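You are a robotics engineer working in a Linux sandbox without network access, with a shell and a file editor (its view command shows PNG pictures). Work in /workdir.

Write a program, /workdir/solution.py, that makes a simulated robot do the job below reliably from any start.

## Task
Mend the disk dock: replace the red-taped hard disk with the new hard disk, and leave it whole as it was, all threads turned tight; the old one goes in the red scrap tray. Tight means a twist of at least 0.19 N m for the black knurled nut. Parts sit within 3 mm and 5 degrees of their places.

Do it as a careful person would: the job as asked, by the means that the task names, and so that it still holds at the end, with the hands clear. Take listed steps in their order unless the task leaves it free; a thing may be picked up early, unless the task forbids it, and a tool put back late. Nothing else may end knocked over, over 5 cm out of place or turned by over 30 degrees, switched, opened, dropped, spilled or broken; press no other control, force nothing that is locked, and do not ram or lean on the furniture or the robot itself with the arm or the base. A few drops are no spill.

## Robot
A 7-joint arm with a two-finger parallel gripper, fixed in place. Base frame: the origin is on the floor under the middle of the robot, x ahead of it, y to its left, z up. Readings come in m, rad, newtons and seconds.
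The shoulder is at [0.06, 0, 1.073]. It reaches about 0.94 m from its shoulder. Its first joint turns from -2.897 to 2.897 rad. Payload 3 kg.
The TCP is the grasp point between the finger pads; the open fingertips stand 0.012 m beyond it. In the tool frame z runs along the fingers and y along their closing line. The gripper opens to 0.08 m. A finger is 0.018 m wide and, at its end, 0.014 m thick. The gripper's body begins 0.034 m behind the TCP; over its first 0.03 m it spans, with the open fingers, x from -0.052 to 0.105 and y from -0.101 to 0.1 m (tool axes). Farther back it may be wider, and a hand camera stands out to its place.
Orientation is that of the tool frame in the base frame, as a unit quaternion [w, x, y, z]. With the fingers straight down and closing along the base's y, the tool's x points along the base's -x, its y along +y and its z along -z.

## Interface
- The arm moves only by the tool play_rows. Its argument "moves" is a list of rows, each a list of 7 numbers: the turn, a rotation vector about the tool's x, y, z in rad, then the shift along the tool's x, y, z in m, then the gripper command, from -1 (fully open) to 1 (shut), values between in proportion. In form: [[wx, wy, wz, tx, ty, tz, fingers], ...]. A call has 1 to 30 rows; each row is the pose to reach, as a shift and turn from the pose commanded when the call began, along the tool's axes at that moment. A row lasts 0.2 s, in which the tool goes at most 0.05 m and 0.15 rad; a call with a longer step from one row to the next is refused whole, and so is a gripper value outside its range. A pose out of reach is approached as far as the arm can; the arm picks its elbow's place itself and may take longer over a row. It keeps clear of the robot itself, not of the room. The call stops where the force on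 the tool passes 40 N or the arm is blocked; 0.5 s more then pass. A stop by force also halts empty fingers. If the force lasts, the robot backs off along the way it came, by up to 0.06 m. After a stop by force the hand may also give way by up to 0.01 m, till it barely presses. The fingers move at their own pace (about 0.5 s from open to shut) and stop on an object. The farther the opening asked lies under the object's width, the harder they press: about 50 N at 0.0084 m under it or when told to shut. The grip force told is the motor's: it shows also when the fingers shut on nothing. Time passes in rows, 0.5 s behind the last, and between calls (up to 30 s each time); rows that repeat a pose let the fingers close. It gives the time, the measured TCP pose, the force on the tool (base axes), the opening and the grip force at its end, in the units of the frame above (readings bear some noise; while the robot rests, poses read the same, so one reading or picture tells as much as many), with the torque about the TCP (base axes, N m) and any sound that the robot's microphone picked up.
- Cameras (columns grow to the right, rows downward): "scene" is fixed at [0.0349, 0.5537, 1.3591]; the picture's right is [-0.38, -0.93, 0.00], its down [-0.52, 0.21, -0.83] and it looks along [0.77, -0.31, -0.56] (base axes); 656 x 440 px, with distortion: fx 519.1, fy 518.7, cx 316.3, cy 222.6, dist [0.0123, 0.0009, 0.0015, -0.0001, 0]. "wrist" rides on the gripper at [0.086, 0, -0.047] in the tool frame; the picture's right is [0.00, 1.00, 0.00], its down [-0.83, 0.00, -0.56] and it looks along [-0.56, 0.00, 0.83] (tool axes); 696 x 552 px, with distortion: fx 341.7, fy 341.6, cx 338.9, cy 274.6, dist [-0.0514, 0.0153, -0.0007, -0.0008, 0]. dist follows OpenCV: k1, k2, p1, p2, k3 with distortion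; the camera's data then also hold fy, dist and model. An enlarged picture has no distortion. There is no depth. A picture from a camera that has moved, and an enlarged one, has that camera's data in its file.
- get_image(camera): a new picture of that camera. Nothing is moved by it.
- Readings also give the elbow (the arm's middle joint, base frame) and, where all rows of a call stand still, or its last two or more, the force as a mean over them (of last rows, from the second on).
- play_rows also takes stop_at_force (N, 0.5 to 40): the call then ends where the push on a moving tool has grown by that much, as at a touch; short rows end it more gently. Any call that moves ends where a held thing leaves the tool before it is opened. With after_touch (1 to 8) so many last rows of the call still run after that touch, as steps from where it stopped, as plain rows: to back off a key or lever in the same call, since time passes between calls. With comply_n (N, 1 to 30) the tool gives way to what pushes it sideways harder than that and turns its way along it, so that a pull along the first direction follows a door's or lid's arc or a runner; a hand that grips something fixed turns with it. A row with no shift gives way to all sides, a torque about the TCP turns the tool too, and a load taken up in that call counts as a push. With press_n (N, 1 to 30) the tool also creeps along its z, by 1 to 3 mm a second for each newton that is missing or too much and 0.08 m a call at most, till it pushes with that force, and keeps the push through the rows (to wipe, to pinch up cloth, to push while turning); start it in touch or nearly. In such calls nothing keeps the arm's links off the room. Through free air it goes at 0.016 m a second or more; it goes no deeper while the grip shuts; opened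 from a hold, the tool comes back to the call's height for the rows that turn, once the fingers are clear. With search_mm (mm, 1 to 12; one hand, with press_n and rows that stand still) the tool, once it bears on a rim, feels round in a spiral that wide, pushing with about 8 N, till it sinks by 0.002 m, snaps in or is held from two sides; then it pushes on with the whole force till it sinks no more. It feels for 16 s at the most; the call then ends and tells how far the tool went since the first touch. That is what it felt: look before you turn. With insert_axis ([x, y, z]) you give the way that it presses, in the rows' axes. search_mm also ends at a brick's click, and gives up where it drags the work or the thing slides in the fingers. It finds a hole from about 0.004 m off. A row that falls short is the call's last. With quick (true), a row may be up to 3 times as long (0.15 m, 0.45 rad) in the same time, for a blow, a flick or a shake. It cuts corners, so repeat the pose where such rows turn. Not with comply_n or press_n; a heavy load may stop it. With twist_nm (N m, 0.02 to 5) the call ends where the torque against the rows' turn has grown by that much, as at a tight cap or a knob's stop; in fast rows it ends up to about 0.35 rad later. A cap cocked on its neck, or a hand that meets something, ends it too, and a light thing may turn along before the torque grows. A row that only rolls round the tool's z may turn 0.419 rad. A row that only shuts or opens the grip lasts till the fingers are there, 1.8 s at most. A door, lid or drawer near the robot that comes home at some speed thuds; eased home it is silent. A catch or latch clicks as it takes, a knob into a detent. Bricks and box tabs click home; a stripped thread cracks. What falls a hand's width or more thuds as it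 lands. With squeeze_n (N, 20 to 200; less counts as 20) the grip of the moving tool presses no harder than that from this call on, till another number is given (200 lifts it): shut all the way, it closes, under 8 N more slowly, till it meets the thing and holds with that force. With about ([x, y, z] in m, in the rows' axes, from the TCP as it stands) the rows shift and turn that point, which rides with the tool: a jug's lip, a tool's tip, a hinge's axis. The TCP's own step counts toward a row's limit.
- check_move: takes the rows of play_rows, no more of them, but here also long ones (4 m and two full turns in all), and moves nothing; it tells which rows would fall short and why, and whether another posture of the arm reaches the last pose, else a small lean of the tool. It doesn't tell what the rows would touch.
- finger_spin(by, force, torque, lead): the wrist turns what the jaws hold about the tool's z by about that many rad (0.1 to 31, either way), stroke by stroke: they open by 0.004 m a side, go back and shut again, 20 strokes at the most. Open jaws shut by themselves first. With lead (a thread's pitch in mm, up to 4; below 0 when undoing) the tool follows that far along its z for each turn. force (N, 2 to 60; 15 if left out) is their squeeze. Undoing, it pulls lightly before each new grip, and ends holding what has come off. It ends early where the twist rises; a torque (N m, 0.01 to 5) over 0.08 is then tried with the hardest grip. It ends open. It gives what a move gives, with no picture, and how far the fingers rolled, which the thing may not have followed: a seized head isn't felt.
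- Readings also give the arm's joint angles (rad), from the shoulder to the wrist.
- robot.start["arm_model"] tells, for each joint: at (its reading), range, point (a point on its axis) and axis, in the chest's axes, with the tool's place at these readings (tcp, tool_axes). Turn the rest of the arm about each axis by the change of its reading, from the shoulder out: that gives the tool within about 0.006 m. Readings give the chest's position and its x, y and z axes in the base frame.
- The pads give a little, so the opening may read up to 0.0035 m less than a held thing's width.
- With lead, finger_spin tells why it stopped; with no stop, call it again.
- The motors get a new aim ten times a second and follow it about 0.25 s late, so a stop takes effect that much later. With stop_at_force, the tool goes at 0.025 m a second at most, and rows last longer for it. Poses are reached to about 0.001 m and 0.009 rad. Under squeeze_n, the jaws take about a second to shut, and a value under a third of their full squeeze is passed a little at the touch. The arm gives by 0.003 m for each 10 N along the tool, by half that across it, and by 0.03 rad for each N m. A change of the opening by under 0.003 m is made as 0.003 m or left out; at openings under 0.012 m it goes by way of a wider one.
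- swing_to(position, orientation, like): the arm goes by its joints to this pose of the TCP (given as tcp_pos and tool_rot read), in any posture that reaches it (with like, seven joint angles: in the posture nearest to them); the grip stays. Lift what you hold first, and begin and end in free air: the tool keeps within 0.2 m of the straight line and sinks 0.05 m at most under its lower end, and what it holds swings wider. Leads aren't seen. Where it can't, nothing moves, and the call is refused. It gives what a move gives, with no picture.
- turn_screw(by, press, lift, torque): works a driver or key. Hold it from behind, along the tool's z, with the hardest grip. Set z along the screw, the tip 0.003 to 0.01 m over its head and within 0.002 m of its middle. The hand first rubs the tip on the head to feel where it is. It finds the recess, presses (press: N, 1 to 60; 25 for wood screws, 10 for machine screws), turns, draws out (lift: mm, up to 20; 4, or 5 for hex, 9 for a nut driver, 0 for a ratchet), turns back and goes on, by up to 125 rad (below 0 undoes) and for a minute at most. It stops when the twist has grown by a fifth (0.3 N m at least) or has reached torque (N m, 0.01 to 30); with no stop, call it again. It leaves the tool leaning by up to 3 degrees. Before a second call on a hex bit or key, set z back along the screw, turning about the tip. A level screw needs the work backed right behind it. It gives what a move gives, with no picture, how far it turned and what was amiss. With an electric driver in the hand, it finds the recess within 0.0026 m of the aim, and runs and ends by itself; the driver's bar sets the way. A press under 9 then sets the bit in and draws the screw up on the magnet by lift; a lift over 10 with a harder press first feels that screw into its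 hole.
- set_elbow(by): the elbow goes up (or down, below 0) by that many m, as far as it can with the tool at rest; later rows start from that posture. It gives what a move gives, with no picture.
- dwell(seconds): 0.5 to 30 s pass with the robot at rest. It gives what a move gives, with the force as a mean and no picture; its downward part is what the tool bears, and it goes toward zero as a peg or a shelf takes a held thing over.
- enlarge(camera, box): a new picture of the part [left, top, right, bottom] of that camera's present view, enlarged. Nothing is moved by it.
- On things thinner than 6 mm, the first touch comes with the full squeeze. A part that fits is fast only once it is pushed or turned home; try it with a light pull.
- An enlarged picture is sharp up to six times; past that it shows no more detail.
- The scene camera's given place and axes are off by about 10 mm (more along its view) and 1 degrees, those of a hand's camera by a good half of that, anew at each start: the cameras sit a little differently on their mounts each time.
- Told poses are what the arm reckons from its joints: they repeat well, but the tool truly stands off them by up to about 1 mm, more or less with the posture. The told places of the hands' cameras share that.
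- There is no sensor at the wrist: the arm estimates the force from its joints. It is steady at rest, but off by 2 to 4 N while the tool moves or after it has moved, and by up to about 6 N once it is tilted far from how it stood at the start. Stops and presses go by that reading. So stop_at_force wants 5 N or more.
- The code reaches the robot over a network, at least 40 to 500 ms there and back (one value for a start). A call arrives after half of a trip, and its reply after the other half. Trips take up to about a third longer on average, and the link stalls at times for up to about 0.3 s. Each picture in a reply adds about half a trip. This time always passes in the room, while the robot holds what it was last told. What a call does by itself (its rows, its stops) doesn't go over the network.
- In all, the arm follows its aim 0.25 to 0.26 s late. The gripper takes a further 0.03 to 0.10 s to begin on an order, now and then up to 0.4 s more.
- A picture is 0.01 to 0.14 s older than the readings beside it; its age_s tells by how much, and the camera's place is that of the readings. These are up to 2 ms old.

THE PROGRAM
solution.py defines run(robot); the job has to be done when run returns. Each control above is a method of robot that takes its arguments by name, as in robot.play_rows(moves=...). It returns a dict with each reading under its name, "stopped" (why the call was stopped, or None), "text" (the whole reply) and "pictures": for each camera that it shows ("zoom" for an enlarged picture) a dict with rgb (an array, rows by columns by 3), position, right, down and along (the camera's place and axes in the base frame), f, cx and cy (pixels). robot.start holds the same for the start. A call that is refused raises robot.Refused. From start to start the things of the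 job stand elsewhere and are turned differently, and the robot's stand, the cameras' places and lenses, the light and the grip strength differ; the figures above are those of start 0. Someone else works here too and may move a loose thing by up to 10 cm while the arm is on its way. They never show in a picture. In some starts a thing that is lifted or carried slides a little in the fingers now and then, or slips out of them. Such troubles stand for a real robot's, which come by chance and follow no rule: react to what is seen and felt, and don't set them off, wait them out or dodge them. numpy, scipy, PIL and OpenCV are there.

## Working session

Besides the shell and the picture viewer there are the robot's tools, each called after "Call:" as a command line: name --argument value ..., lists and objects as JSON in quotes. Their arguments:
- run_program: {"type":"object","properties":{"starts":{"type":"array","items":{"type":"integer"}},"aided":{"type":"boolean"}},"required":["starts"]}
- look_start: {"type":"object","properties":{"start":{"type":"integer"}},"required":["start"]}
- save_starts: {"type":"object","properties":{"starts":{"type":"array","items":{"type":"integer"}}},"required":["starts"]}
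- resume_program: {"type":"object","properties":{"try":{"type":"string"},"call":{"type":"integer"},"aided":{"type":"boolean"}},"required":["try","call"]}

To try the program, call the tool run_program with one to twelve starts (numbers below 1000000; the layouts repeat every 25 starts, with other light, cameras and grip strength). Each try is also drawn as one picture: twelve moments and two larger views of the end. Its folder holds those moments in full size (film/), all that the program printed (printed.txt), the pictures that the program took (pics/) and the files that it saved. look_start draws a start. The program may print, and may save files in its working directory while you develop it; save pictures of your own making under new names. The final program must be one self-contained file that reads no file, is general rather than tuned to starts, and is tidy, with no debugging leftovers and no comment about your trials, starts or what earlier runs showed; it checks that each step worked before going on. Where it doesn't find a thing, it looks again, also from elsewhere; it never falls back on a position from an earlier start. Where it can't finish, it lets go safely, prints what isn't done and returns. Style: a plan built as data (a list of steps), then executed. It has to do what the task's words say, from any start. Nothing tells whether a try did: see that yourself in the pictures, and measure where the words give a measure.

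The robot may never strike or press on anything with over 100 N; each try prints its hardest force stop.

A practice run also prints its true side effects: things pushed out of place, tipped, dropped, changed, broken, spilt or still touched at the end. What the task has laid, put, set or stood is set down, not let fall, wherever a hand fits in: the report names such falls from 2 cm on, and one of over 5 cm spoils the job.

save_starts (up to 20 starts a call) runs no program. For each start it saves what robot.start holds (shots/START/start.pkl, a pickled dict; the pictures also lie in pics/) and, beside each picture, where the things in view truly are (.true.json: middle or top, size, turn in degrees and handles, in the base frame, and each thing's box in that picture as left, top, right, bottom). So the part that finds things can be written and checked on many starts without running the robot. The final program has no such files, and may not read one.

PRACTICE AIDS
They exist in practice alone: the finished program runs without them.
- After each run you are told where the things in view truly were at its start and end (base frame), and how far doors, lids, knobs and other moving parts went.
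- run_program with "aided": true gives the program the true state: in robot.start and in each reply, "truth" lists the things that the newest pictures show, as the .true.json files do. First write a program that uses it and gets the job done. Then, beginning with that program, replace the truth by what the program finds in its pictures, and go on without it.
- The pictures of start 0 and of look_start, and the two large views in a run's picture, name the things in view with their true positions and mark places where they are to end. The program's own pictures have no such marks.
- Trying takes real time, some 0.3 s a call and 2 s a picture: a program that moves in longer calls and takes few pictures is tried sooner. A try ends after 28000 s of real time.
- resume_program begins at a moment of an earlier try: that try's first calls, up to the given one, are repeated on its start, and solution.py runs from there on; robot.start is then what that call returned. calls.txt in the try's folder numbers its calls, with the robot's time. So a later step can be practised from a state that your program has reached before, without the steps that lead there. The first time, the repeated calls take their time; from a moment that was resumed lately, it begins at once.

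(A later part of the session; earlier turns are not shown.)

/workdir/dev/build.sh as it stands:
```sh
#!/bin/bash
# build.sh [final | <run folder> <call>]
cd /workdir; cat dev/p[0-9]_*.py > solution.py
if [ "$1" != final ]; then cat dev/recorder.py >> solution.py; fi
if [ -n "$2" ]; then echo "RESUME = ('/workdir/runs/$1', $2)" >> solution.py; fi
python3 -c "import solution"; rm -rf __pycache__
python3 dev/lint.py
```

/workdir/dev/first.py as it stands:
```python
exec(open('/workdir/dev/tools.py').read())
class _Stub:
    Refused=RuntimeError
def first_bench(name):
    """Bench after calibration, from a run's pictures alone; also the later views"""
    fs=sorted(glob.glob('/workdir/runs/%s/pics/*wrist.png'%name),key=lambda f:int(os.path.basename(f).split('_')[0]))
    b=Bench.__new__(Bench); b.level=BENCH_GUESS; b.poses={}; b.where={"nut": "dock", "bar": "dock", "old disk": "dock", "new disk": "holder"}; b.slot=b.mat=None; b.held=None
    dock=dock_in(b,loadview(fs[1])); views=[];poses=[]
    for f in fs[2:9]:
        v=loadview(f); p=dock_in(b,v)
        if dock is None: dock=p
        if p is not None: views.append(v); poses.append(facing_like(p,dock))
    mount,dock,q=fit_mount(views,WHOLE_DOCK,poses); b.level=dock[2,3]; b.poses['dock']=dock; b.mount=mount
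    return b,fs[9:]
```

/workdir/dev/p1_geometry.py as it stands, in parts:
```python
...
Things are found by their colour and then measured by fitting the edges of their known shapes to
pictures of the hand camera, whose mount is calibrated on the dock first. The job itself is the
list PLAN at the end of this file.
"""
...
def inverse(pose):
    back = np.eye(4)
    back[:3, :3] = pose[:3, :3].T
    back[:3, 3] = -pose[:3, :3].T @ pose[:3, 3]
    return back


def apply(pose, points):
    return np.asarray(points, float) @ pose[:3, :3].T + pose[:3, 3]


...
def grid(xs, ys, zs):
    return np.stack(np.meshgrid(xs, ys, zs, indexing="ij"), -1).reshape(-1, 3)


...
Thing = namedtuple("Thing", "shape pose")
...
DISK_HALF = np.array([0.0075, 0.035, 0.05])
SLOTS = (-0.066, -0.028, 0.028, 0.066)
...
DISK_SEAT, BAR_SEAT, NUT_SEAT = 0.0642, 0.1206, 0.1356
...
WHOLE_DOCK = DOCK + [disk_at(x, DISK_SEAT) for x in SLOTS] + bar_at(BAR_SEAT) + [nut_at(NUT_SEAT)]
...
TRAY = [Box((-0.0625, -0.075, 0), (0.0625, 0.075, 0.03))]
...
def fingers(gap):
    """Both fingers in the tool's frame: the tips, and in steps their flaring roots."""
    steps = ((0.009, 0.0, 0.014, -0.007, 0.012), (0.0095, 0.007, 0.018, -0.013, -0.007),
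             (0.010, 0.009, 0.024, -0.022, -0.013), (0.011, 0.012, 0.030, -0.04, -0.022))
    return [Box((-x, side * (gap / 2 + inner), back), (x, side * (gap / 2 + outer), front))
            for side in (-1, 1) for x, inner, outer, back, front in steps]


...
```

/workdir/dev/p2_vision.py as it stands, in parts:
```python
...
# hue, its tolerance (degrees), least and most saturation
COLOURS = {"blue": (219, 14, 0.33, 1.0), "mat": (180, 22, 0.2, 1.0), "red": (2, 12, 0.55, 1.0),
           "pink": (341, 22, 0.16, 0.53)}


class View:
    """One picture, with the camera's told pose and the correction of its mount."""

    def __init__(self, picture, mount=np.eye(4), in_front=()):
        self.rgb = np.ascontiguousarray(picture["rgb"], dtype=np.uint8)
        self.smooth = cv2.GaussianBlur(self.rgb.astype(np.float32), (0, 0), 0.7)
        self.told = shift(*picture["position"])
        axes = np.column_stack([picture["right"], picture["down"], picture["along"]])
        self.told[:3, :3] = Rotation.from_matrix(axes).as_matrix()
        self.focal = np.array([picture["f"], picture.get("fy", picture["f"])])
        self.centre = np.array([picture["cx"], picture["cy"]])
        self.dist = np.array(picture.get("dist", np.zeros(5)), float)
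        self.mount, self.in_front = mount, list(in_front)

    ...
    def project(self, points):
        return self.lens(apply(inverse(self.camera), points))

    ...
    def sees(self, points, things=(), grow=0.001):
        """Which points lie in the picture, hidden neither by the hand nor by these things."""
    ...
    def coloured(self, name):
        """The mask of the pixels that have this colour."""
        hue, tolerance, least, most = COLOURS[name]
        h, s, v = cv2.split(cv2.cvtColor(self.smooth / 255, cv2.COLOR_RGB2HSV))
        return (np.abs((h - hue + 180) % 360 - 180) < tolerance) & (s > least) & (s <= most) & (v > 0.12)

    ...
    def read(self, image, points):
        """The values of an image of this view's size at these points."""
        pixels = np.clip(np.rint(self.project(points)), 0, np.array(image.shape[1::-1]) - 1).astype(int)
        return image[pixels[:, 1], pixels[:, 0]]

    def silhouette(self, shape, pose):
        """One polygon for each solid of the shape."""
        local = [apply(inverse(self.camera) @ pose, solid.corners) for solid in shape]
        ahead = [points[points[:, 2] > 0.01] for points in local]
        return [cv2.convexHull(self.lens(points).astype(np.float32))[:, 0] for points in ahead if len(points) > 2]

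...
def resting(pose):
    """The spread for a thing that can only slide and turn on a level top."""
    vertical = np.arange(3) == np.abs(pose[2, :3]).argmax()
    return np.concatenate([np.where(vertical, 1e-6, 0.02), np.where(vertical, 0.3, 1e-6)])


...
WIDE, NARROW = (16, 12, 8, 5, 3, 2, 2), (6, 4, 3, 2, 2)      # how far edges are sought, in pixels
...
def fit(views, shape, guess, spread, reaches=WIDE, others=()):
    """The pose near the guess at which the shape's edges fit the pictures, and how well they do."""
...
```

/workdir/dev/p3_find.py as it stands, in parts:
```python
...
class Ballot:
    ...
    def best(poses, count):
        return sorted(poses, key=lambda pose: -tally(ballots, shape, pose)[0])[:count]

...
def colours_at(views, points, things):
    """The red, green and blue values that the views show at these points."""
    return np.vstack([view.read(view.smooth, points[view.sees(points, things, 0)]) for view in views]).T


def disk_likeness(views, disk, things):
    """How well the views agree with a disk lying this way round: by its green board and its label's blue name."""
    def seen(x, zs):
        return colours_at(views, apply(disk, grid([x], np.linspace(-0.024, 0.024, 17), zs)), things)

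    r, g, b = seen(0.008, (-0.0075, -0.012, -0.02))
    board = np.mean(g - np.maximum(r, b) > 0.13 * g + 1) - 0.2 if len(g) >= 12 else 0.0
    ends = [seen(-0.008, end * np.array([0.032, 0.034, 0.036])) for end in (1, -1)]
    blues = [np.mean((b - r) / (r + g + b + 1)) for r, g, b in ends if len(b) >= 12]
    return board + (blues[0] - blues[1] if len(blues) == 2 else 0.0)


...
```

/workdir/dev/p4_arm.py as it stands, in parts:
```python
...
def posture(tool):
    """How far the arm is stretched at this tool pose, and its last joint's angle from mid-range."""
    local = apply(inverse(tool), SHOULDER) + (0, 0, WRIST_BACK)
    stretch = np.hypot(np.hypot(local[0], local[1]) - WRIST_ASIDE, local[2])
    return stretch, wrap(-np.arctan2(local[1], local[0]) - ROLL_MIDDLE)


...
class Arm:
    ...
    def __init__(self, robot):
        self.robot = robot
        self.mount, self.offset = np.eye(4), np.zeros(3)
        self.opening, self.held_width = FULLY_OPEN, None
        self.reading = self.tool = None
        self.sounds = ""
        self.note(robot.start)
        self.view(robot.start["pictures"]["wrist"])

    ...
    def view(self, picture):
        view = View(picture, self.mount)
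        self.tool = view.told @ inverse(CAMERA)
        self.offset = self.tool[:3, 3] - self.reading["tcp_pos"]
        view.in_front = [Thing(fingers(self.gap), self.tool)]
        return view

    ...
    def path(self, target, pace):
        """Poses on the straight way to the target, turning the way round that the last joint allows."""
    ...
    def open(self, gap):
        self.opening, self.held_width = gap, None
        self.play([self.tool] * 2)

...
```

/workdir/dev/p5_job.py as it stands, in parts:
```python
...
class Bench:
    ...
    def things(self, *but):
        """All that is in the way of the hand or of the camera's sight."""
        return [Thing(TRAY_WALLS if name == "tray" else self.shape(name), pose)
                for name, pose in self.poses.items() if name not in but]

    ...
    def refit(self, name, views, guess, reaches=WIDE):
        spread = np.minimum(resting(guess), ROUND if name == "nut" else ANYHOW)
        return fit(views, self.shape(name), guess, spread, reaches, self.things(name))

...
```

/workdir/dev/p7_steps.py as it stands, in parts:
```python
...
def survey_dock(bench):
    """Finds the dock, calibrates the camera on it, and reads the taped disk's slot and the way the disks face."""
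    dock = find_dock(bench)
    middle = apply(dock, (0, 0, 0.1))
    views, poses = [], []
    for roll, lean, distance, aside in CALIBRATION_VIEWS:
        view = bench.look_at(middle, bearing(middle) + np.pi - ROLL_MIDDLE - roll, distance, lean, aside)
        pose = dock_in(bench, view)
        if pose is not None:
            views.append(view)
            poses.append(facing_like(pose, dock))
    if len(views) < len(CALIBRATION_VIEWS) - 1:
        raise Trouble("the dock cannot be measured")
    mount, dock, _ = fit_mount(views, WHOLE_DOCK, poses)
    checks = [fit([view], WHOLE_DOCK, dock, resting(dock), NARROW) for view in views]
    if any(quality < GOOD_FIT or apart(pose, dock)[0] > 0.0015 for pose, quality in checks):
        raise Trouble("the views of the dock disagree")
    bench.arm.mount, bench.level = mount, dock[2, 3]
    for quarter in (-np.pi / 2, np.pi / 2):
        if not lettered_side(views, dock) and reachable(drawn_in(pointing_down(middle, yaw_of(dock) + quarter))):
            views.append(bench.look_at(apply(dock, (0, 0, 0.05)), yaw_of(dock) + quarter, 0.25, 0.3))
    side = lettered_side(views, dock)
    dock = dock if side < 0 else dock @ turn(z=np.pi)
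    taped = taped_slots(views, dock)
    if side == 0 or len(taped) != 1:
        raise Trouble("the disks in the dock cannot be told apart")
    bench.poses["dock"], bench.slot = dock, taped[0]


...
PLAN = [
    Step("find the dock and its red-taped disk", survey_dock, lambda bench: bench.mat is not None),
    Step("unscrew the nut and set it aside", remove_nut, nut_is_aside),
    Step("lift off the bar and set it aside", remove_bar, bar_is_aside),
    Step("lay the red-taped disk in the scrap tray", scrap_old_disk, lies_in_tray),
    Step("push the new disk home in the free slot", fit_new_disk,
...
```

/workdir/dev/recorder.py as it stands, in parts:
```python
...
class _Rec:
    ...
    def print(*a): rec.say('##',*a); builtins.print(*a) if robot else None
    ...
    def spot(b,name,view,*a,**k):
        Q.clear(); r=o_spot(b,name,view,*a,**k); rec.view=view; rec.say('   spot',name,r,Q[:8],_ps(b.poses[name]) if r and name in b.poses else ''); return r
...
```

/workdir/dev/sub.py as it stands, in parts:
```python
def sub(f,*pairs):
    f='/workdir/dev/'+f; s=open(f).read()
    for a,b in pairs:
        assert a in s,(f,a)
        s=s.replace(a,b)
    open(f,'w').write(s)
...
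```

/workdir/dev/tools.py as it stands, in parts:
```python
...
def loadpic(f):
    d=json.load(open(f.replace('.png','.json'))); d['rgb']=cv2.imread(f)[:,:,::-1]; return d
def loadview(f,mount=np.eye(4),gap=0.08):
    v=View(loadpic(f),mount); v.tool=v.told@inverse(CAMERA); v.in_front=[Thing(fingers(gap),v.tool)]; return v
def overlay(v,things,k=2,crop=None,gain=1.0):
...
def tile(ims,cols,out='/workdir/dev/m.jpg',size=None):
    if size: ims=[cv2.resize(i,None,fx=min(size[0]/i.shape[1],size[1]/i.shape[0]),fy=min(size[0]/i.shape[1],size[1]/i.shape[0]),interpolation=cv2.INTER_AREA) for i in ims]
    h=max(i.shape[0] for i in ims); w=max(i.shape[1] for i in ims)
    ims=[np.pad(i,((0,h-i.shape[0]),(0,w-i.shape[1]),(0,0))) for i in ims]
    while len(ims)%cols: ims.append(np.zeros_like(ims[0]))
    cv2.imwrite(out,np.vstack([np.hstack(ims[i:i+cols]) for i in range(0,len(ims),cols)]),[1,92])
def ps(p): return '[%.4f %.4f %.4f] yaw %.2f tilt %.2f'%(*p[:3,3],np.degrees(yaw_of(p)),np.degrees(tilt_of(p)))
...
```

View /workdir/dev/m.jpg

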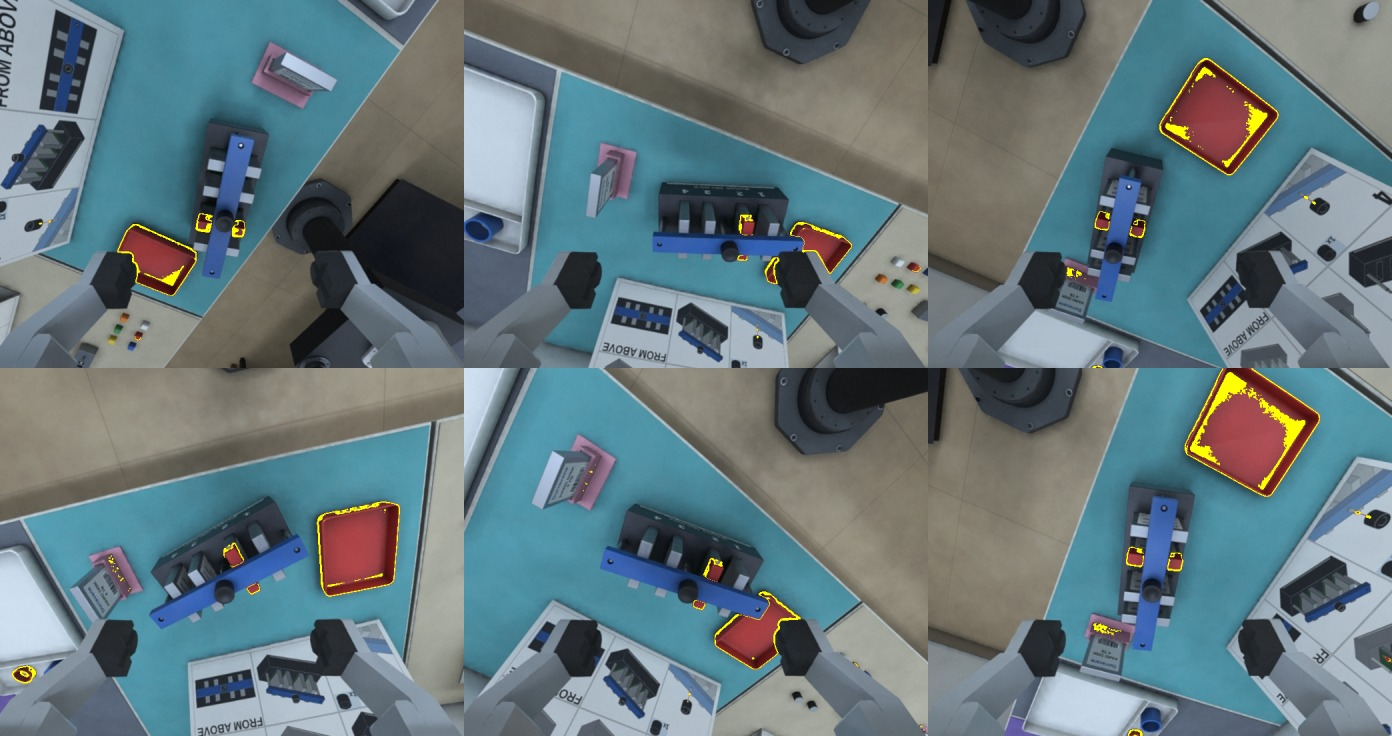

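```bash
cd /workdir && cat > /tmp/c.py <<'EOF'
exec(open('/workdir/dev/tools.py').read())
seen={}
for d in sorted(glob.glob('runs/0[123]*_start*')):
    n=int(d.split('start')[1])
    if len(glob.glob(d+'/pics/*wrist.png'))>14 and not d.startswith(('runs/026','runs/027')): seen[n]=d
out={}
for n,d in sorted(seen.items()):
    T={}
    for f in glob.glob('shots/%d/**/*.true.json'%(n%25),recursive=True):
        j=json.load(open(f)); j=j if isinstance(j,list) else j['things']
        for t in j:
            T.setdefault(t['name'],[]).append(t)
    fs=sorted(glob.glob(d+'/pics/*wrist.png'),key=lambda f:int(os.path.basename(f).split('_')[0]))
    out[n]=(d,fs[:14])
pickle.dump(out,open('/tmp/starts.pkl','wb'))
pr(len(out))
ims=[]
for n in (224,221,0,105,139,16):
    v=loadview(out[n][1][0]); im=v.rgb[:,:,::-1].copy()
    for poly in v.silhouette(fingers(0.08)[3::4],v.tool): cv2.polylines(im,[np.rint(poly).astype(np.int32)],True,(0,0,255),1)
    ims.append(im)
tile(ims,3,size=(400,320))
EOF
python3 /tmp/c.py
```

```text
61
```

View /workdir/dev/m.jpg

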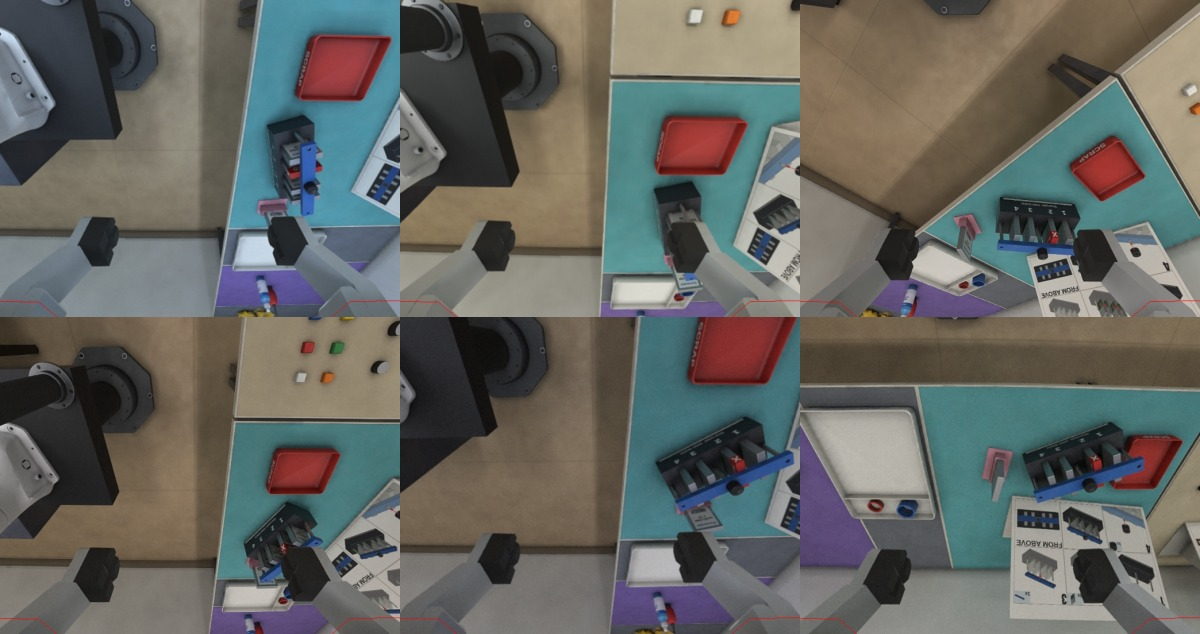

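```bash
cd /workdir && cat > /tmp/c2.py <<'EOF'
exec(open('/workdir/dev/tools.py').read())
out=pickle.load(open('/tmp/starts.pkl','rb'))
P=np.vstack([grid([0.008],side*(0.04+np.linspace(0.012,0.018,7)),np.linspace(-0.019,-0.013,7)) for side in (1,-1)])
def hsv(c): return cv2.cvtColor((np.array(c,np.float32)/255).reshape(1,1,3),cv2.COLOR_RGB2HSV)[0,0]
rows=[]
for n,(d,fs) in out.items():
    vs=[loadview(f) for f in fs[:12]]
    G=np.array([np.median(v.read(v.smooth,apply(v.tool,P)),0) for v in vs]); lum=G.mean(1); G=G/G.mean(1,keepdims=True)
    g=G[0]; cols={k:[] for k in ('mat','pink','red','blue')}
    for v in vs[7:12]:
        H=cv2.cvtColor((v.smooth/g/255).astype(np.float32),cv2.COLOR_RGB2HSV); h,s,val=cv2.split(H)
        for k,(hue,tol,a,b) in COLOURS.items():
            m=(np.abs((h-hue+180)%360-180)<tol+8)&(s>a)&(s<=b)&(val>0.12); m=cv2.erode(m.astype(np.uint8),np.ones((7,7)))>0
            cols[k].append(v.smooth[m])
    c={k:np.median(np.vstack(x),0) for k,x in cols.items()}
    rows.append([n,g[2]/g[0],g[1],(G[:,2]/G[:,0]).std(),np.mean(G[:,2]/G[:,0])-g[2]/g[0],lum.mean()]+[x for k in c for x in (*hsv(c[k])[:2],*hsv(c[k]/g)[:2])])
R=np.array(rows); R[:,14]=(R[:,14]+180)%360-180; R[:,16]=(R[:,16]+180)%360-180; R[:,10]=(R[:,10]-180)%360+180
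names='n b/r g sd(b/r) mean-first lum'.split()+[k+' '+x for k in c for x in ('h','s','h wb','s wb')]
for i,k in enumerate(names): pr('%-12s'%k,np.nanpercentile(R[:,i],[0,5,50,95,100]).round(3),' 224:',R[R[:,0]==224,i].round(3))
EOF
python3 /tmp/c2.py 2>&1 | tail -24
```

```text
n            [  0.   3. 109. 219. 224.]  224: [224.]
b/r          [0.82  0.895 0.983 1.119 1.224]  224: [1.224]
g            [0.957 0.985 1.011 1.028 1.047]  224: [1.005]
sd(b/r)      [0.008 0.01  0.02  0.053 0.1  ]  224: [0.018]
mean-first   [-0.17  -0.027  0.007  0.044  0.054]  224: [0.004]
lum          [ 90.283  93.302 114.838 137.714 152.966]  224: [101.141]
mat h        [169.656 173.342 180.75  188.49  193.113]  224: [193.113]
mat s        [0.352 0.359 0.409 0.471 0.527]  224: [0.527]
mat h wb     [161.659 181.118 184.539 187.876 189.293]  224: [184.643]
mat s wb     [0.374 0.392 0.416 0.439 0.442]  224: [0.421]
pink h       [314.548 333.996 348.177 355.74  358.058]  224: [314.548]
pink s       [0.231 0.267 0.309 0.354 0.364]  224: [0.242]
pink h wb    [  1.937 338.852 344.739 348.277 352.688]  224: [342.932]
pink s wb    [0.295 0.304 0.32  0.337 0.369]  224: [0.323]
red h        [-2.248  0.335  2.461  3.846  4.31 ]  224: [-2.248]
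red s        [0.526 0.61  0.656 0.696 0.715]  224: [0.596]
red h wb     [0.487 0.845 1.814 2.629 5.939]  224: [1.151]
red s wb     [0.597 0.629 0.653 0.672 0.713]  224: [0.652]
blue h       [215.48  216.197 217.934 219.515 220.535]  224: [219.086]
blue s       [0.462 0.516 0.572 0.626 0.671]  224: [0.654]
blue h wb    [211.496 217.245 219.153 220.236 220.532]  224: [218.767]
blue s wb    [0.498 0.531 0.579 0.604 0.615]  224: [0.577]
```

```bash
cd /workdir && cat > /tmp/c3.py <<'EOF'
exec(open('/workdir/dev/tools.py').read())
out=pickle.load(open('/tmp/starts.pkl','rb'))
P=np.vstack([grid([0.008],side*(0.04+np.linspace(0.012,0.018,7)),np.linspace(-0.019,-0.013,7)) for side in (1,-1)])
Q=np.vstack([grid([0.008],side*(0.04+np.linspace(0.008,0.012,7)),np.linspace(-0.014,-0.008,7)) for side in (1,-1)])
L=[]
for n,(d,fs) in out.items():
    vs=[loadview(f) for f in fs[:12]]
    r=[]
    for S in (P,Q):
        G=np.array([np.median(v.read(v.smooth,apply(v.tool,S)),0) for v in vs]); r.append(G[:,2]/G[:,0])
    L.append((r[0].std(),n,r,vs[0]))
L.sort(key=lambda x:-x[0]); ims=[]
for sd,n,r,v in L[:4]:
    pr(n,r[0].round(2),'\n   ',r[1].round(2)); im=v.rgb[:,:,::-1].copy()
    for S,c in ((P,(0,0,255)),(Q,(0,255,255))):
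        for p in v.project(apply(v.tool,S)): cv2.circle(im,tuple(int(x) for x in p),1,c,-1)
    ims.append(im[330:])
pr(np.percentile([x[2][1].std() for x in L],[50,95,100]))
tile(ims,2)
EOF
python3 /tmp/c3.py
```

```text
116 [0.92 0.94 0.92 0.93 0.87 0.99 0.91 0.9  0.76 0.61 0.93 0.99] 
    [0.93 1.24 0.89 0.87 0.88 0.86 0.86 0.89 0.69 0.74 1.16 0.94]
15 [1.13 0.96 0.93 0.93 0.92 0.95 1.11 0.78 0.99 0.97 0.89 0.96] 
    [1.05 0.99 0.95 0.98 0.97 1.02 1.16 0.85 0.95 0.96 0.9  1.67]
7 [0.94 1.03 1.   0.99 0.99 0.95 1.13 1.   0.87 0.84 0.99 0.98] 
    [0.93 1.06 1.06 0.97 1.05 0.94 1.01 0.99 0.97 0.85 1.05 1.01]
136 [0.97 1.03 1.14 1.02 1.07 0.99 1.02 1.03 1.03 1.03 1.01 0.92] 
    [0.98 1.02 1.12 1.04 1.04 1.02 1.02 1.02 1.04 1.02 1.01 0.99]
[0.0146 0.06   0.2045]
```

View /workdir/dev/m.jpg

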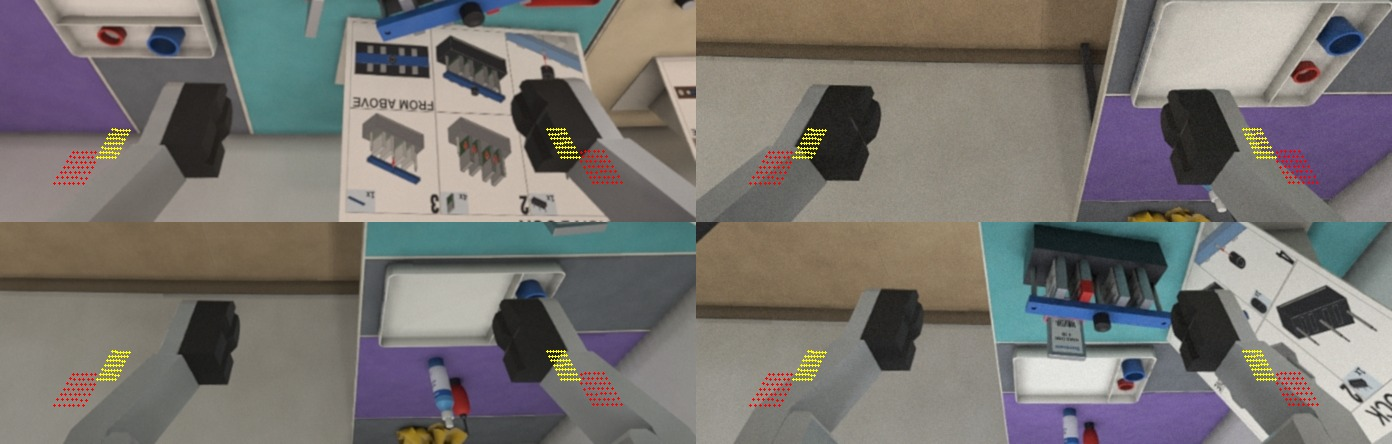

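```bash
cd /workdir && python3 - <<'EOF'
import sys; sys.path.insert(0,'/workdir/dev')
from sub import *
sub('p2_vision.py',
('''           "pink": (341, 22, 0.16, 0.53)}
''','''           "pink": (344, 24, 0.16, 0.53)}
MAT_TINT = np.array([0.683, 1.155, 1.162])          # the mat's red, green and blue under white light
'''),
('''    """One picture, with the camera's told pose and the correction of its mount."""

    def __init__(self, picture, mount=np.eye(4), in_front=()):''',
'''    """One picture, with the camera's told pose and the corrections of its mount and its colours."""

    def __init__(self, picture, mount=np.eye(4), gains=np.ones(3)):'''),
('cv2.GaussianBlur(self.rgb.astype(np.float32), (0, 0), 0.7)','cv2.GaussianBlur((self.rgb * gains).astype(np.float32), (0, 0), 0.7)'),
('mount, list(in_front)','mount, []'))
sub('p3_find.py',('''def disk_likeness(''','''def fit_gains(views, dock):
    """Takes the colour cast out of the views, going by the mat round the dock; tells the gains that do so."""
    around = apply(dock, grid(np.linspace(-0.16, 0.16, 33), np.linspace(-0.1, 0.1, 21), [0]))
    colours = colours_at(views, around, [Thing(WHOLE_DOCK, dock)]) + 1
    gains = MAT_TINT / np.median(colours / colours.mean(0), axis=1)
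    for view in views:
        view.smooth *= gains
    return gains


def disk_likeness('''))
sub('p4_arm.py',('self.mount, self.offset = np.eye(4), np.zeros(3)','self.mount, self.gains, self.offset = np.eye(4), np.ones(3), np.zeros(3)'),
('View(picture, self.mount)','View(picture, self.mount, self.gains)'))
sub('p7_steps.py',('''    bench.arm.mount, bench.level = mount, dock[2, 3]
''','''    bench.arm.mount, bench.level = mount, dock[2, 3]
    bench.arm.gains *= fit_gains(views, dock)
'''))
sub('p1_geometry.py',('''pictures of the hand camera, whose mount is calibrated on the dock first. The job itself is the
list PLAN at the end of this file.''','''pictures of the hand camera, whose mount and colours are calibrated at the dock first. The job
itself is the list PLAN at the end of this file.'''))
s=open('/workdir/dev/tools.py').read().replace("def loadview(f,mount=np.eye(4),gap=0.08):\n    v=View(loadpic(f),mount)","def loadview(f,mount=np.eye(4),gap=0.08,gains=np.ones(3)):\n    v=View(loadpic(f),mount,gains)")
open('/workdir/dev/tools.py','w').write(s)
s=open('/workdir/dev/first.py').read().replace("b.mount=mount\n","b.mount=mount; b.gains=fit_gains(views,dock); b.views=views\n")
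open('/workdir/dev/first.py','w').write(s)
EOF
cat > /tmp/c4.py <<'EOF'
exec(open('/workdir/dev/first.py').read())
out=pickle.load(open('/tmp/starts.pkl','rb')); part=int(sys.argv[1]); R={}
def hsv(c): return cv2.cvtColor((np.array(c,np.float32).T/255).reshape(1,-1,3),cv2.COLOR_RGB2HSV)[0]
for n,(d,_) in list(out.items())[part::2]:
  try:
    b,fs=first_bench(d[5:]); dock=b.poses['dock']
    vs=[loadview(f,b.mount,gains=b.gains) for f in fs[:5]]; vs=[v for v in vs if v.tool[2,3]>1.0][:3]
    ok=[b.spot(k,vs) for k in ('tray','holder')]
    if not all(ok): pr(n,d,'spot',ok,len(vs)); continue
    m=hsv(colours_at(vs,apply(dock,grid(np.linspace(-0.16, 0.16, 33), np.linspace(-0.1, 0.1, 21), [0])),b.things()))
    p=hsv(colours_at(vs,apply(b.poses['holder'],grid((-0.025,0.025),np.linspace(-.04,.04,9),[0.004])),b.things()))
    t=hsv(colours_at(vs,apply(b.poses['tray'],grid(np.linspace(-.04,.04,9),np.linspace(-.05,.05,9),[0.005])),b.things()))
    red=[]
    for x in SLOTS:
        top = apply(dock, grid([x - 0.003, x + 0.003], np.linspace(-0.03, 0.03, 13), [DISK_SEAT + DISK_HALF[2]]))
        red.append(np.concatenate([view.read(view.coloured("red"), top[view.sees(top, [Thing(WHOLE_DOCK, dock)], 0)]) for view in b.views]).mean())
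    ar=apply(dock,grid(np.linspace(-0.16, 0.16, 33), np.linspace(-0.1, 0.1, 21), [0]))
    share=np.concatenate([v.read(v.coloured('mat'),ar[v.sees(ar,[Thing(WHOLE_DOCK,dock)],0)]) for v in b.views]).mean()
    R[n]=[*b.gains,share,*np.median(m,0)[:2],np.median((p[:,0]-180)%360+180),np.median(p[:,1]),np.median((t[:,0]+180)%360-180),np.median(t[:,1]),max(red),sorted(red)[-2],b.refit('tray',vs,b.poses['tray'],NARROW)[1],b.refit('holder',vs,b.poses['holder'],NARROW)[1]]
  except Exception as e: pr(n,d,repr(e))
pickle.dump(R,open('/tmp/R%d.pkl'%part,'wb'))
EOF
export OMP_NUM_THREADS=1; (timeout 560 python3 /tmp/c4.py 0 & timeout 560 python3 /tmp/c4.py 1; wait) 2>&1 | tail -20
python3 - <<'EOF'
import pickle,numpy as np
R={**pickle.load(open('/tmp/R0.pkl','rb')),**pickle.load(open('/tmp/R1.pkl','rb'))}; N=np.array(list(R)); A=np.array(list(R.values())); print(len(N))
for i,k in enumerate('gr gg gb matshare mat_h mat_s pink_h pink_s red_h red_s taped next q_tray q_holder'.split()): print('%-9s'%k,np.nanpercentile(A[:,i],[0,5,50,95,100]).round(2),N[np.nanargmin(A[:,i])],N[np.nanargmax(A[:,i])],'224:',round(R[224][i],2))
EOF
```

```text
61
gr        [0.91 0.92 0.99 1.06 1.16] 21 23 224: 1.13
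gg        [0.99 0.99 1.01 1.02 1.03] 23 224 224: 1.03
gb        [0.91 0.95 1.01 1.05 1.07] 224 21 224: 0.91
matshare  [0.87 0.88 0.96 1.   1.  ] 15 136 224: 0.95
mat_h     [180.71 180.78 180.92 181.14 181.15] 18 24 224: 180.96
mat_s     [0.41 0.41 0.42 0.42 0.42] 144 127 224: 0.42
pink_h    [345.19 345.62 346.82 347.99 348.67] 8 23 224: 345.64
pink_s    [0.26 0.27 0.29 0.31 0.31] 133 3 224: 0.3
red_h     [1.82 2.11 2.41 2.72 2.88] 23 1 224: 1.93
red_s     [0.57 0.6  0.64 0.66 0.68] 123 6 224: 0.63
taped     [0.85 0.87 0.95 1.   1.  ] 123 0 224: 1.0
next      [0. 0. 0. 0. 0.] 0 0 224: 0.0
q_tray    [0.49 0.6  0.69 0.82 0.88] 116 146 224: 0.75
q_holder  [0.76 0.82 0.89 0.94 0.97] 224 18 224: 0.76
```

```bash
cd /workdir && sed -i 's/"red": (2, 12, 0.55, 1.0)/"red": (2, 12, 0.5, 1.0)/; s/"pink": (344, 24, 0.16, 0.53)/"pink": (344, 22, 0.16, 0.5)/' dev/p2_vision.py && cat > /tmp/t.py <<'EOF'
exec(open('/workdir/dev/first.py').read())
out=pickle.load(open('/tmp/starts.pkl','rb')); R={**pickle.load(open('/tmp/R0.pkl','rb')),**pickle.load(open('/tmp/R1.pkl','rb'))}
order=sorted(R,key=lambda n:R[n][12]); pick=order[:6]+order[10::9]; pr(pick,[round(R[n][12],2) for n in pick]); S=[]; ims=[]
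for n in pick:
    b,fs=first_bench(out[n][0][5:]); vs=[loadview(f,b.mount,gains=b.gains) for f in fs[:5]]; vs=[v for v in vs if v.tool[2,3]>1.0][:3]
    b.spot('tray',vs); S.append((n,b.poses,vs))
    if len(ims)<6:
        for v in vs: ims.append(overlay(v,[Thing(TRAY,b.poses['tray'])],k=3,crop='auto'))
pickle.dump(S,open('/tmp/trays.pkl','wb')); tile(ims,3,size=(460,420))
EOF
python3 /tmp/t.py
```

```text
[116, 110, 3, 143, 10, 15, 218, 206, 7, 100, 123, 214] [np.float64(0.49), np.float64(0.58), np.float64(0.58), np.float64(0.6), np.float64(0.61), np.float64(0.62), np.float64(0.63), np.float64(0.66), np.float64(0.68), np.float64(0.71), np.float64(0.76), np.float64(0.8)]
```

View /workdir/dev/m.jpg

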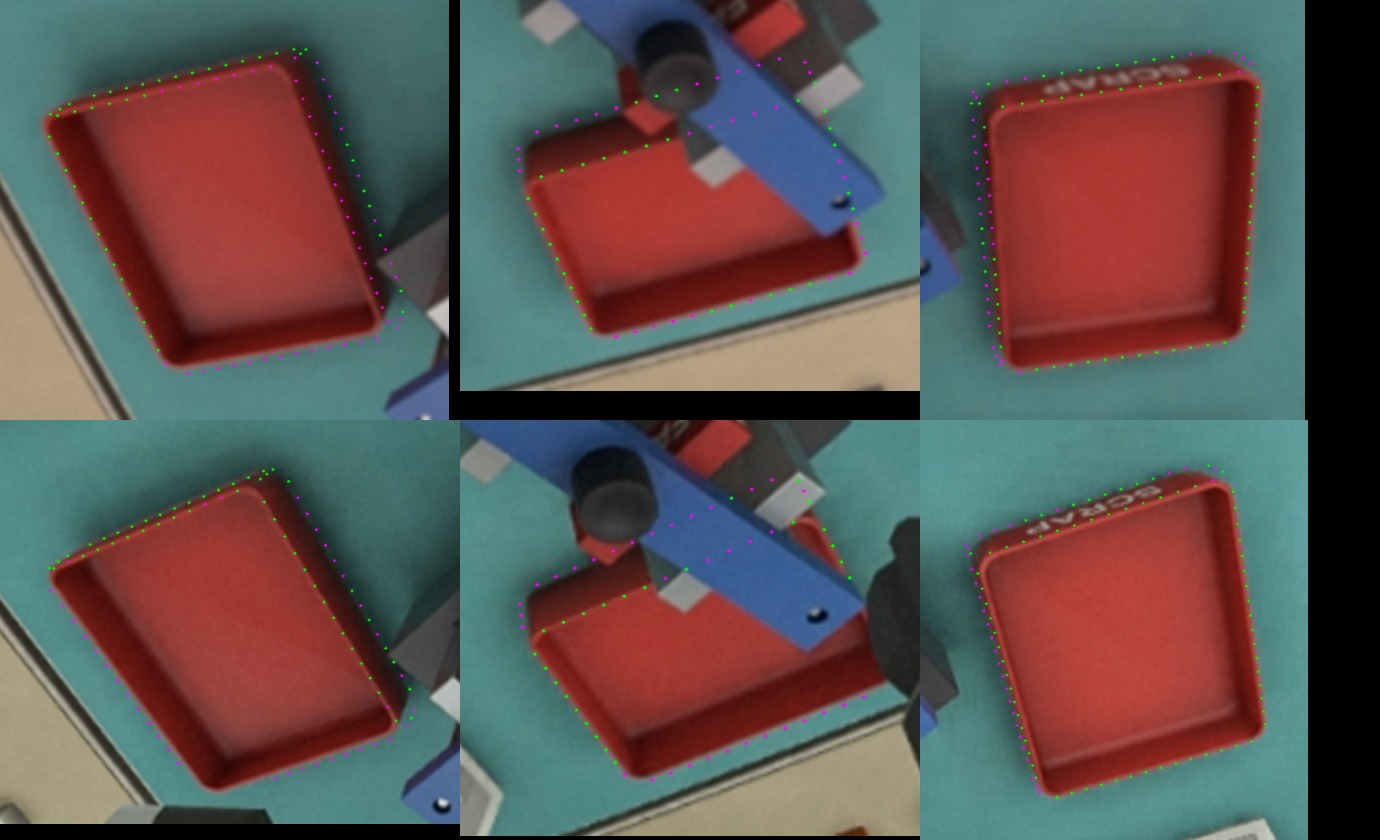

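```bash
cd /workdir && cat > /tmp/t2.py <<'EOF'
exec(open('/workdir/dev/first.py').read())
S=pickle.load(open('/tmp/trays.pkl','rb'))
class Tub(Box):
    def edges(self, eye, spacing):
        for points, along in super().edges(eye, spacing):
            straight = (np.abs(points - self.middle)[:, :2] < self.half[:2] - 0.009).any(1)
            yield points[straight], along[straight]
def score(hx,hy,h,z0=0,cls=Tub):
    sh=[cls((-hx,-hy,z0),(hx,hy,h))]
    return np.array([fit(vs,sh,P['tray'],resting(P['tray']),NARROW,[Thing(WHOLE_DOCK,P['dock'])])[1] for n,P,vs in S])
pr('now',score(.0625,.075,.03,0,Box).round(2)); x=np.array([.0625,.075,.03,0]); best=score(*x); pr('tub',best.round(2))
for step in (0.001,0.001,0.001,0.0005,0.0005):
    for i in range(4):
        for s in (-1,1):
            y=x.copy(); y[i]+=s*step; q=score(*y)
            if q.mean()>best.mean(): x,best=y,q; break
    pr(x,best.round(2))
pr('box',score(*x,Box).round(2))
EOF
timeout 570 python3 /tmp/t2.py; grep -h -A12 '"red scrap tray"' shots/0/pics/*scene*.true.json shots/0/*scene*.true.json 2>/dev/null | tr -d ' \n' | cut -c1-400
```

```text
now [0.52 0.6  0.53 0.59 0.62 0.62 0.65 0.66 0.69 0.71 0.75 0.8 ]
tub [0.5  0.6  0.65 0.6  0.66 0.68 0.64 0.66 0.69 0.74 0.85 0.82]
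[0.0615 0.074  0.029  0.001 ] [0.65 0.71 0.93 0.83 0.79 0.91 0.79 1.   0.92 0.88 0.95 0.96]
[0.0615 0.074  0.028  0.001 ] [0.83 0.8  0.93 0.84 0.9  0.85 0.86 1.   0.89 0.95 0.96 0.96]
[0.0615 0.074  0.028  0.001 ] [0.83 0.8  0.93 0.84 0.9  0.85 0.86 1.   0.89 0.95 0.96 0.96]
[0.0615 0.074  0.028  0.001 ] [0.83 0.8  0.93 0.84 0.9  0.85 0.86 1.   0.89 0.95 0.96 0.96]
[0.0615 0.074  0.028  0.001 ] [0.83 0.8  0.93 0.84 0.9  0.85 0.86 1.   0.89 0.95 0.96 0.96]
box [0.79 0.78 0.83 0.79 0.83 0.82 0.76 0.93 0.85 0.92 0.87 0.91]
{"time_s":0.0,"things":[{"name":"diskdock","centre":[0.737,0.29,0.807],"size":[0.22,0.092,0.135],"yaw":-98.0,"tilt":0,"foot_top_z":[0.74,0.875],"box":[245,222,376,301]},{"name":"bluehold-downbar","centre":[0.737,0.29,0.861],"size":[0.22,0.028,0.012],"yaw":-98.0,"tilt":0,"foot_top_z":[0.855,0.867],"box":[244,207,373,238]},{"name":"harddisk","centre":[0.746,0.356,0.804],"size":[0.015,0.07,0.1],"yaw"
```

```bash
cd /workdir && sed -i 's/^TRAY = .*/TRAY = [Box((-0.0615, -0.074, 0.001), (0.0615, 0.074, 0.028))]/' dev/p1_geometry.py && dev/build.sh && awk '$1>=78 && $1<=150 {printf "%s:%s:%s ", $1,$2,substr($4,1,4)}' runs/030_start218/calls.txt; cat > /tmp/v.py <<'EOF'
exec(open('/workdir/dev/tools.py').read())
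fs=sorted(glob.glob('runs/030_start218/pics/*wrist.png'),key=lambda f:int(os.path.basename(f).split('_')[0])); ims=[]
for f in fs:
    n=int(os.path.basename(f).split('_')[0])
    if 95<=n<=150:
        im=cv2.imread(f); cv2.putText(im,str(n),(10,50),0,1.6,(0,255,255),3); ims.append(im)
tile(ims[:15],5,size=(280,222))
EOF
python3 /tmp/v.py
```

```text
78:281.8:play 79:283.3:play 80:284.7:play 81:285.8:play 82:287.4:play 83:288.5:play 84:292.9:play 85:292.9:get_ 86:296.7:play 87:296.8:get_ 88:299.9:play 89:300.0:get_ 90:301.9:play 91:306.6:play 92:307.6:play 93:307.6:get_ 94:308.9:play 95:308.9:get_ 96:309.9:play 97:310.0:get_ 98:311.9:play 99:311.9:get_ 100:313.0:play 101:313.0:get_ 102:314.9:play 103:316.2:play 104:319.0:play 105:320.3:play 106:323.3:play 107:323.3:get_ 108:324.7:play 109:329.4:play 110:331.2:play 111:332.7:play 112:332.8:get_ 113:334.3:play 114:335.3:play 115:340.0:play 116:341.6:play 117:341.6:get_ 118:343.3:play 119:344.2:play 120:345.7:play 121:349.2:play 122:349.2:get_ 123:353.1:play 124:353.1:get_ 125:356.5:play 126:356.6:get_ 127:361.0:play 128:367.0:play 129:367.0:get_ 130:368.9:play 131:370.6:play 132:371.7:play 133:372.9:play 134:374.0:play 135:375.0:play 136:379.7:play 137:380.9:play 138:380.9:get_ 139:384.7:play 140:384.8:get_ 141:388.0:play 142:388.0:get_ 143:390.1:play 144:391.9:play 145:391.9:get_ 146:393.2:play 147:393.2:get_ 148:394.2:play 149:394.3:get_ 150:395.3:play 
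```

View /workdir/dev/m.jpg

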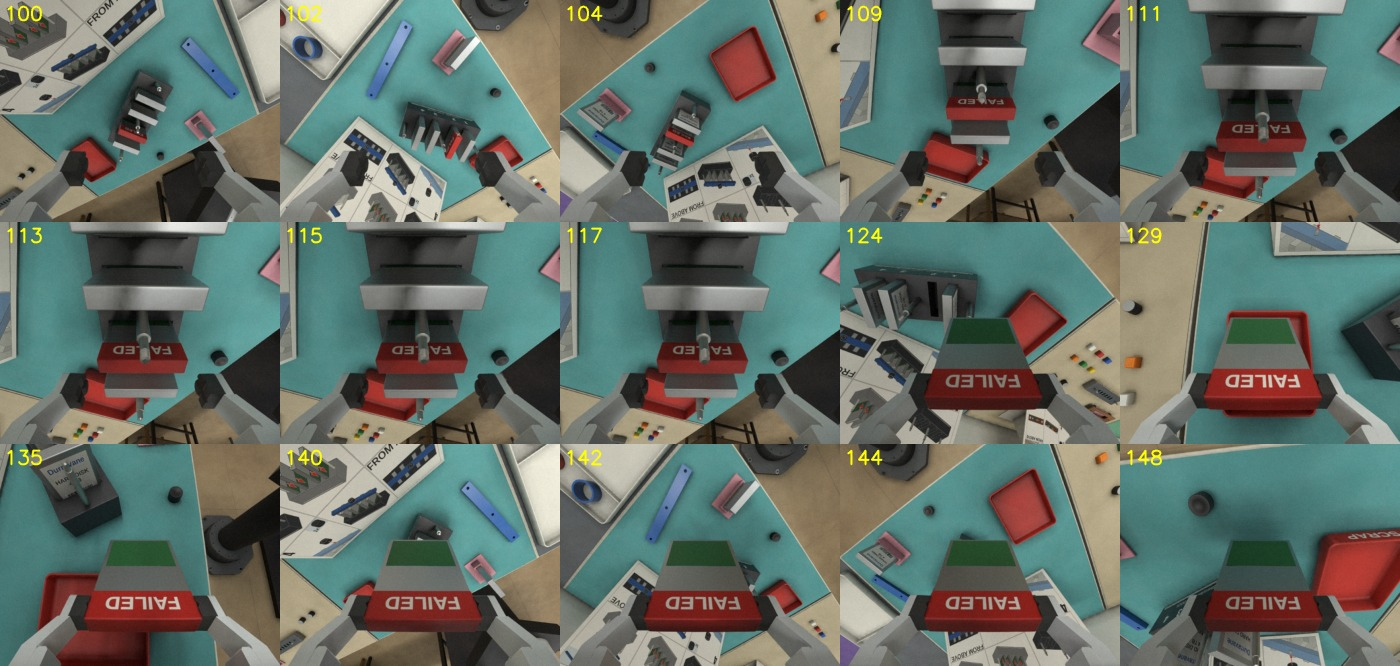

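```bash
cd /workdir && cat > /tmp/s.py <<'EOF'
import pickle,glob,numpy as np,re
tot=0
for d in sorted(glob.glob('runs/02[1259]_start*')):
    try: L=pickle.load(open(d+'/rec.pkl','rb'))
    except Exception: continue
    for i,(n,k,r) in enumerate(L):
        if n=='play_rows' and k.get('squeeze_n')==20:
            tot+=1; j=i-1; out=[]
            while L[j][1].get('stop_at_force')==8: out.insert(0,j); j-=1
            if len(out)>1 or r['stopped'] or L[i-1][2]['stopped']:
                print(d[5:],[(L[m][2]['tcp_pos'][2],L[m][2]['ft_force'],round(L[m][2]['joint angles'][5],2),(L[m][2]['stopped'] or '')[11:60]) for m in out+[i]])
print(tot)
EOF
python3 /tmp/s.py | cut -c1-420
```

```text
39
```

Call:
run_program --starts '[218,224]' --aided true

```text
start 218: the program ran to its end; ended at 796 s after 329 calls; force stops 0; side effects: none; picture: runs/031_start218/film.png
truly, at the start (base frame, m): disk dock middle [0.439, 0.605, 0.807], turned -16.0 degrees; blue hold-down bar middle [0.439, 0.605, 0.861], turned -16.0 degrees; hard disk middle [0.376, 0.623, 0.804], turned -16.0 degrees; hard disk middle [0.417, 0.393, 0.796], turned -37.0 degrees; hard disk middle [0.466, 0.597, 0.804], turned -16.0 degrees; hard disk middle [0.503, 0.587, 0.804], turned -16.0 degrees; black knurled nut middle [0.439, 0.605, 0.876], turned -16.0 degrees; red-taped hard disk middle [0.412, 0.612, 0.804], turned -16.0 degrees; red scrap tray top [0.221, 0.735, 0.744], turned -45.0 degrees; disk holder middle [0.417, 0.393, 0.756], turned -37.0 degrees
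truly, at the end (base frame, m): disk dock middle [0.439, 0.605, 0.807], turned -16.0 degrees; blue hold-down bar middle [0.44, 0.605, 0.861], turned -16.0 degrees; hard disk middle [0.376, 0.623, 0.804], turned -16.0 degrees; hard disk middle [0.412, 0.613, 0.804], turned -16.0 degrees; hard disk middle [0.466, 0.597, 0.804], turned -16.0 degrees; hard disk middle [0.503, 0.587, 0.804], turned -16.0 degrees; black knurled nut middle [0.439, 0.605, 0.876], turned 131.0 degrees; red-taped hard disk middle [0.224, 0.737, 0.751], turned 43.0 degrees; red scrap tray top [0.221, 0.734, 0.744], turned -45.0 degrees; red scrap tray middle [0.221, 0.734, 0.755], turned -45.0 degrees; disk holder middle [0.417, 0.393, 0.756], turned -37.0 degrees; leaflet middle [0.597, 0.795, 0.873], turned -42.0 degrees
Trying to lay the red-taped disk in the scrap tray: it slipped out of the fingers.
Trying to put the bar back on its pins: the bar is no longer where it was.
Trying to put the bar back on its pins: it slipped out of the fingers.
Done: the dock is mended and the old disk is in the scrap tray.

start 224: the program ran to its end; ended at 815 s after 260 calls; force stops 0; side effects: none; picture: runs/031_start224/film.png
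truly, at the start (base frame, m): disk dock middle [0.211, 0.68, 0.807], turned 18.0 degrees; blue hold-down bar middle [0.211, 0.68, 0.861], turned 18.0 degrees; hard disk middle [0.148, 0.66, 0.804], turned 18.0 degrees; hard disk middle [0.417, 0.683, 0.796], turned 5.0 degrees; hard disk middle [0.238, 0.689, 0.804], turned 18.0 degrees; hard disk middle [0.274, 0.701, 0.804], turned 18.0 degrees; black knurled nut middle [0.211, 0.68, 0.876], turned 18.0 degrees; red-taped hard disk middle [0.185, 0.672, 0.804], turned 18.0 degrees; red scrap tray top [-0.013, 0.726, 0.744], turned 0.0 degrees
truly, at the end (base frame, m): disk dock middle [0.211, 0.681, 0.807], turned 18.0 degrees; blue hold-down bar middle [0.211, 0.68, 0.861], turned 18.0 degrees; hard disk middle [0.148, 0.66, 0.804], turned 18.0 degrees; hard disk middle [0.185, 0.672, 0.804], turned 18.0 degrees; hard disk middle [0.238, 0.689, 0.804], turned 18.0 degrees; hard disk middle [0.274, 0.701, 0.804], turned 18.0 degrees; black knurled nut middle [0.211, 0.681, 0.876], turned -30.0 degrees; red-taped hard disk middle [-0.015, 0.725, 0.751], turned -119.0 degrees; red scrap tray top [-0.013, 0.726, 0.744], turned 0.0 degrees; red scrap tray middle [-0.013, 0.726, 0.755], turned 0.0 degrees; leaflet middle [0.135, 1.01, 0.873], turned 4.0 degrees; white keycap middle [-0.23, 0.666, 0.746], turned 0.0 degrees; orange keycap middle [-0.23, 0.721, 0.746], turned 0.0 degrees
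Done: the dock is mended and the old disk is in the scrap tray.
```

```bash
cd /workdir && cat > /tmp/v.py <<'EOF'
exec(open('/workdir/dev/first.py').read())
for name in ('030_start218',):
    b,fs=first_bench(name)
    f=lambda n:[x for x in fs if '/%03d_'%n in x][0]
    vs=[loadview(f(n),b.mount,gains=b.gains) for n in (100,102,104)]; b.spot('tray',vs); pr('before',ps(b.poses['tray'])); T=b.poses['tray']
    vs=[loadview(f(n),b.mount,gains=b.gains) for n in (144,)]; b.spot('tray',vs); pr('after',ps(b.poses['tray']))
    for n in (129,135):
        v=loadview(f(n),b.mount,0.07,b.gains); loc=inverse(T)@v.tool; pr(n,'tool in tray',loc[:3,3],loc[:3,2],loc[:3,1],'tip',apply(loc,(0,0,0.093)),posture(v.tool))
EOF
python3 /tmp/v.py; ls runs/030_start218/pics | awk -F_ '$1>=120 && $1<=140' | grep png | tr '\n' ' '; grep -n 'squeeze_n: 20,' runs/031_start218/log.txt | cut -c1-20
```

```text
before [0.2211 0.7339 0.7408] yaw 135.47 tilt 0.00
after [0.2211 0.7342 0.7408] yaw 135.46 tilt 0.00
129 tool in tray [0.0142 0.0286 0.131 ] [-0.009  -0.7537 -0.6572] [-0.9999  0.0109  0.0011] tip [ 0.0133 -0.0415  0.0699] (np.float64(0.5505611613259682), np.float64(-1.3129726852574466))
135 tool in tray [-0.0221  0.0622  0.1306] [-0.753   0.0047 -0.658 ] [ 0.0064  1.     -0.0001] tip [-0.0921  0.0627  0.0694] (np.float64(0.7101070092908798), np.float64(-0.1718509440603193))
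124_wrist.png 129_wrist.png 135_wrist.png 140_wrist.png 207:141 play_r {move
```

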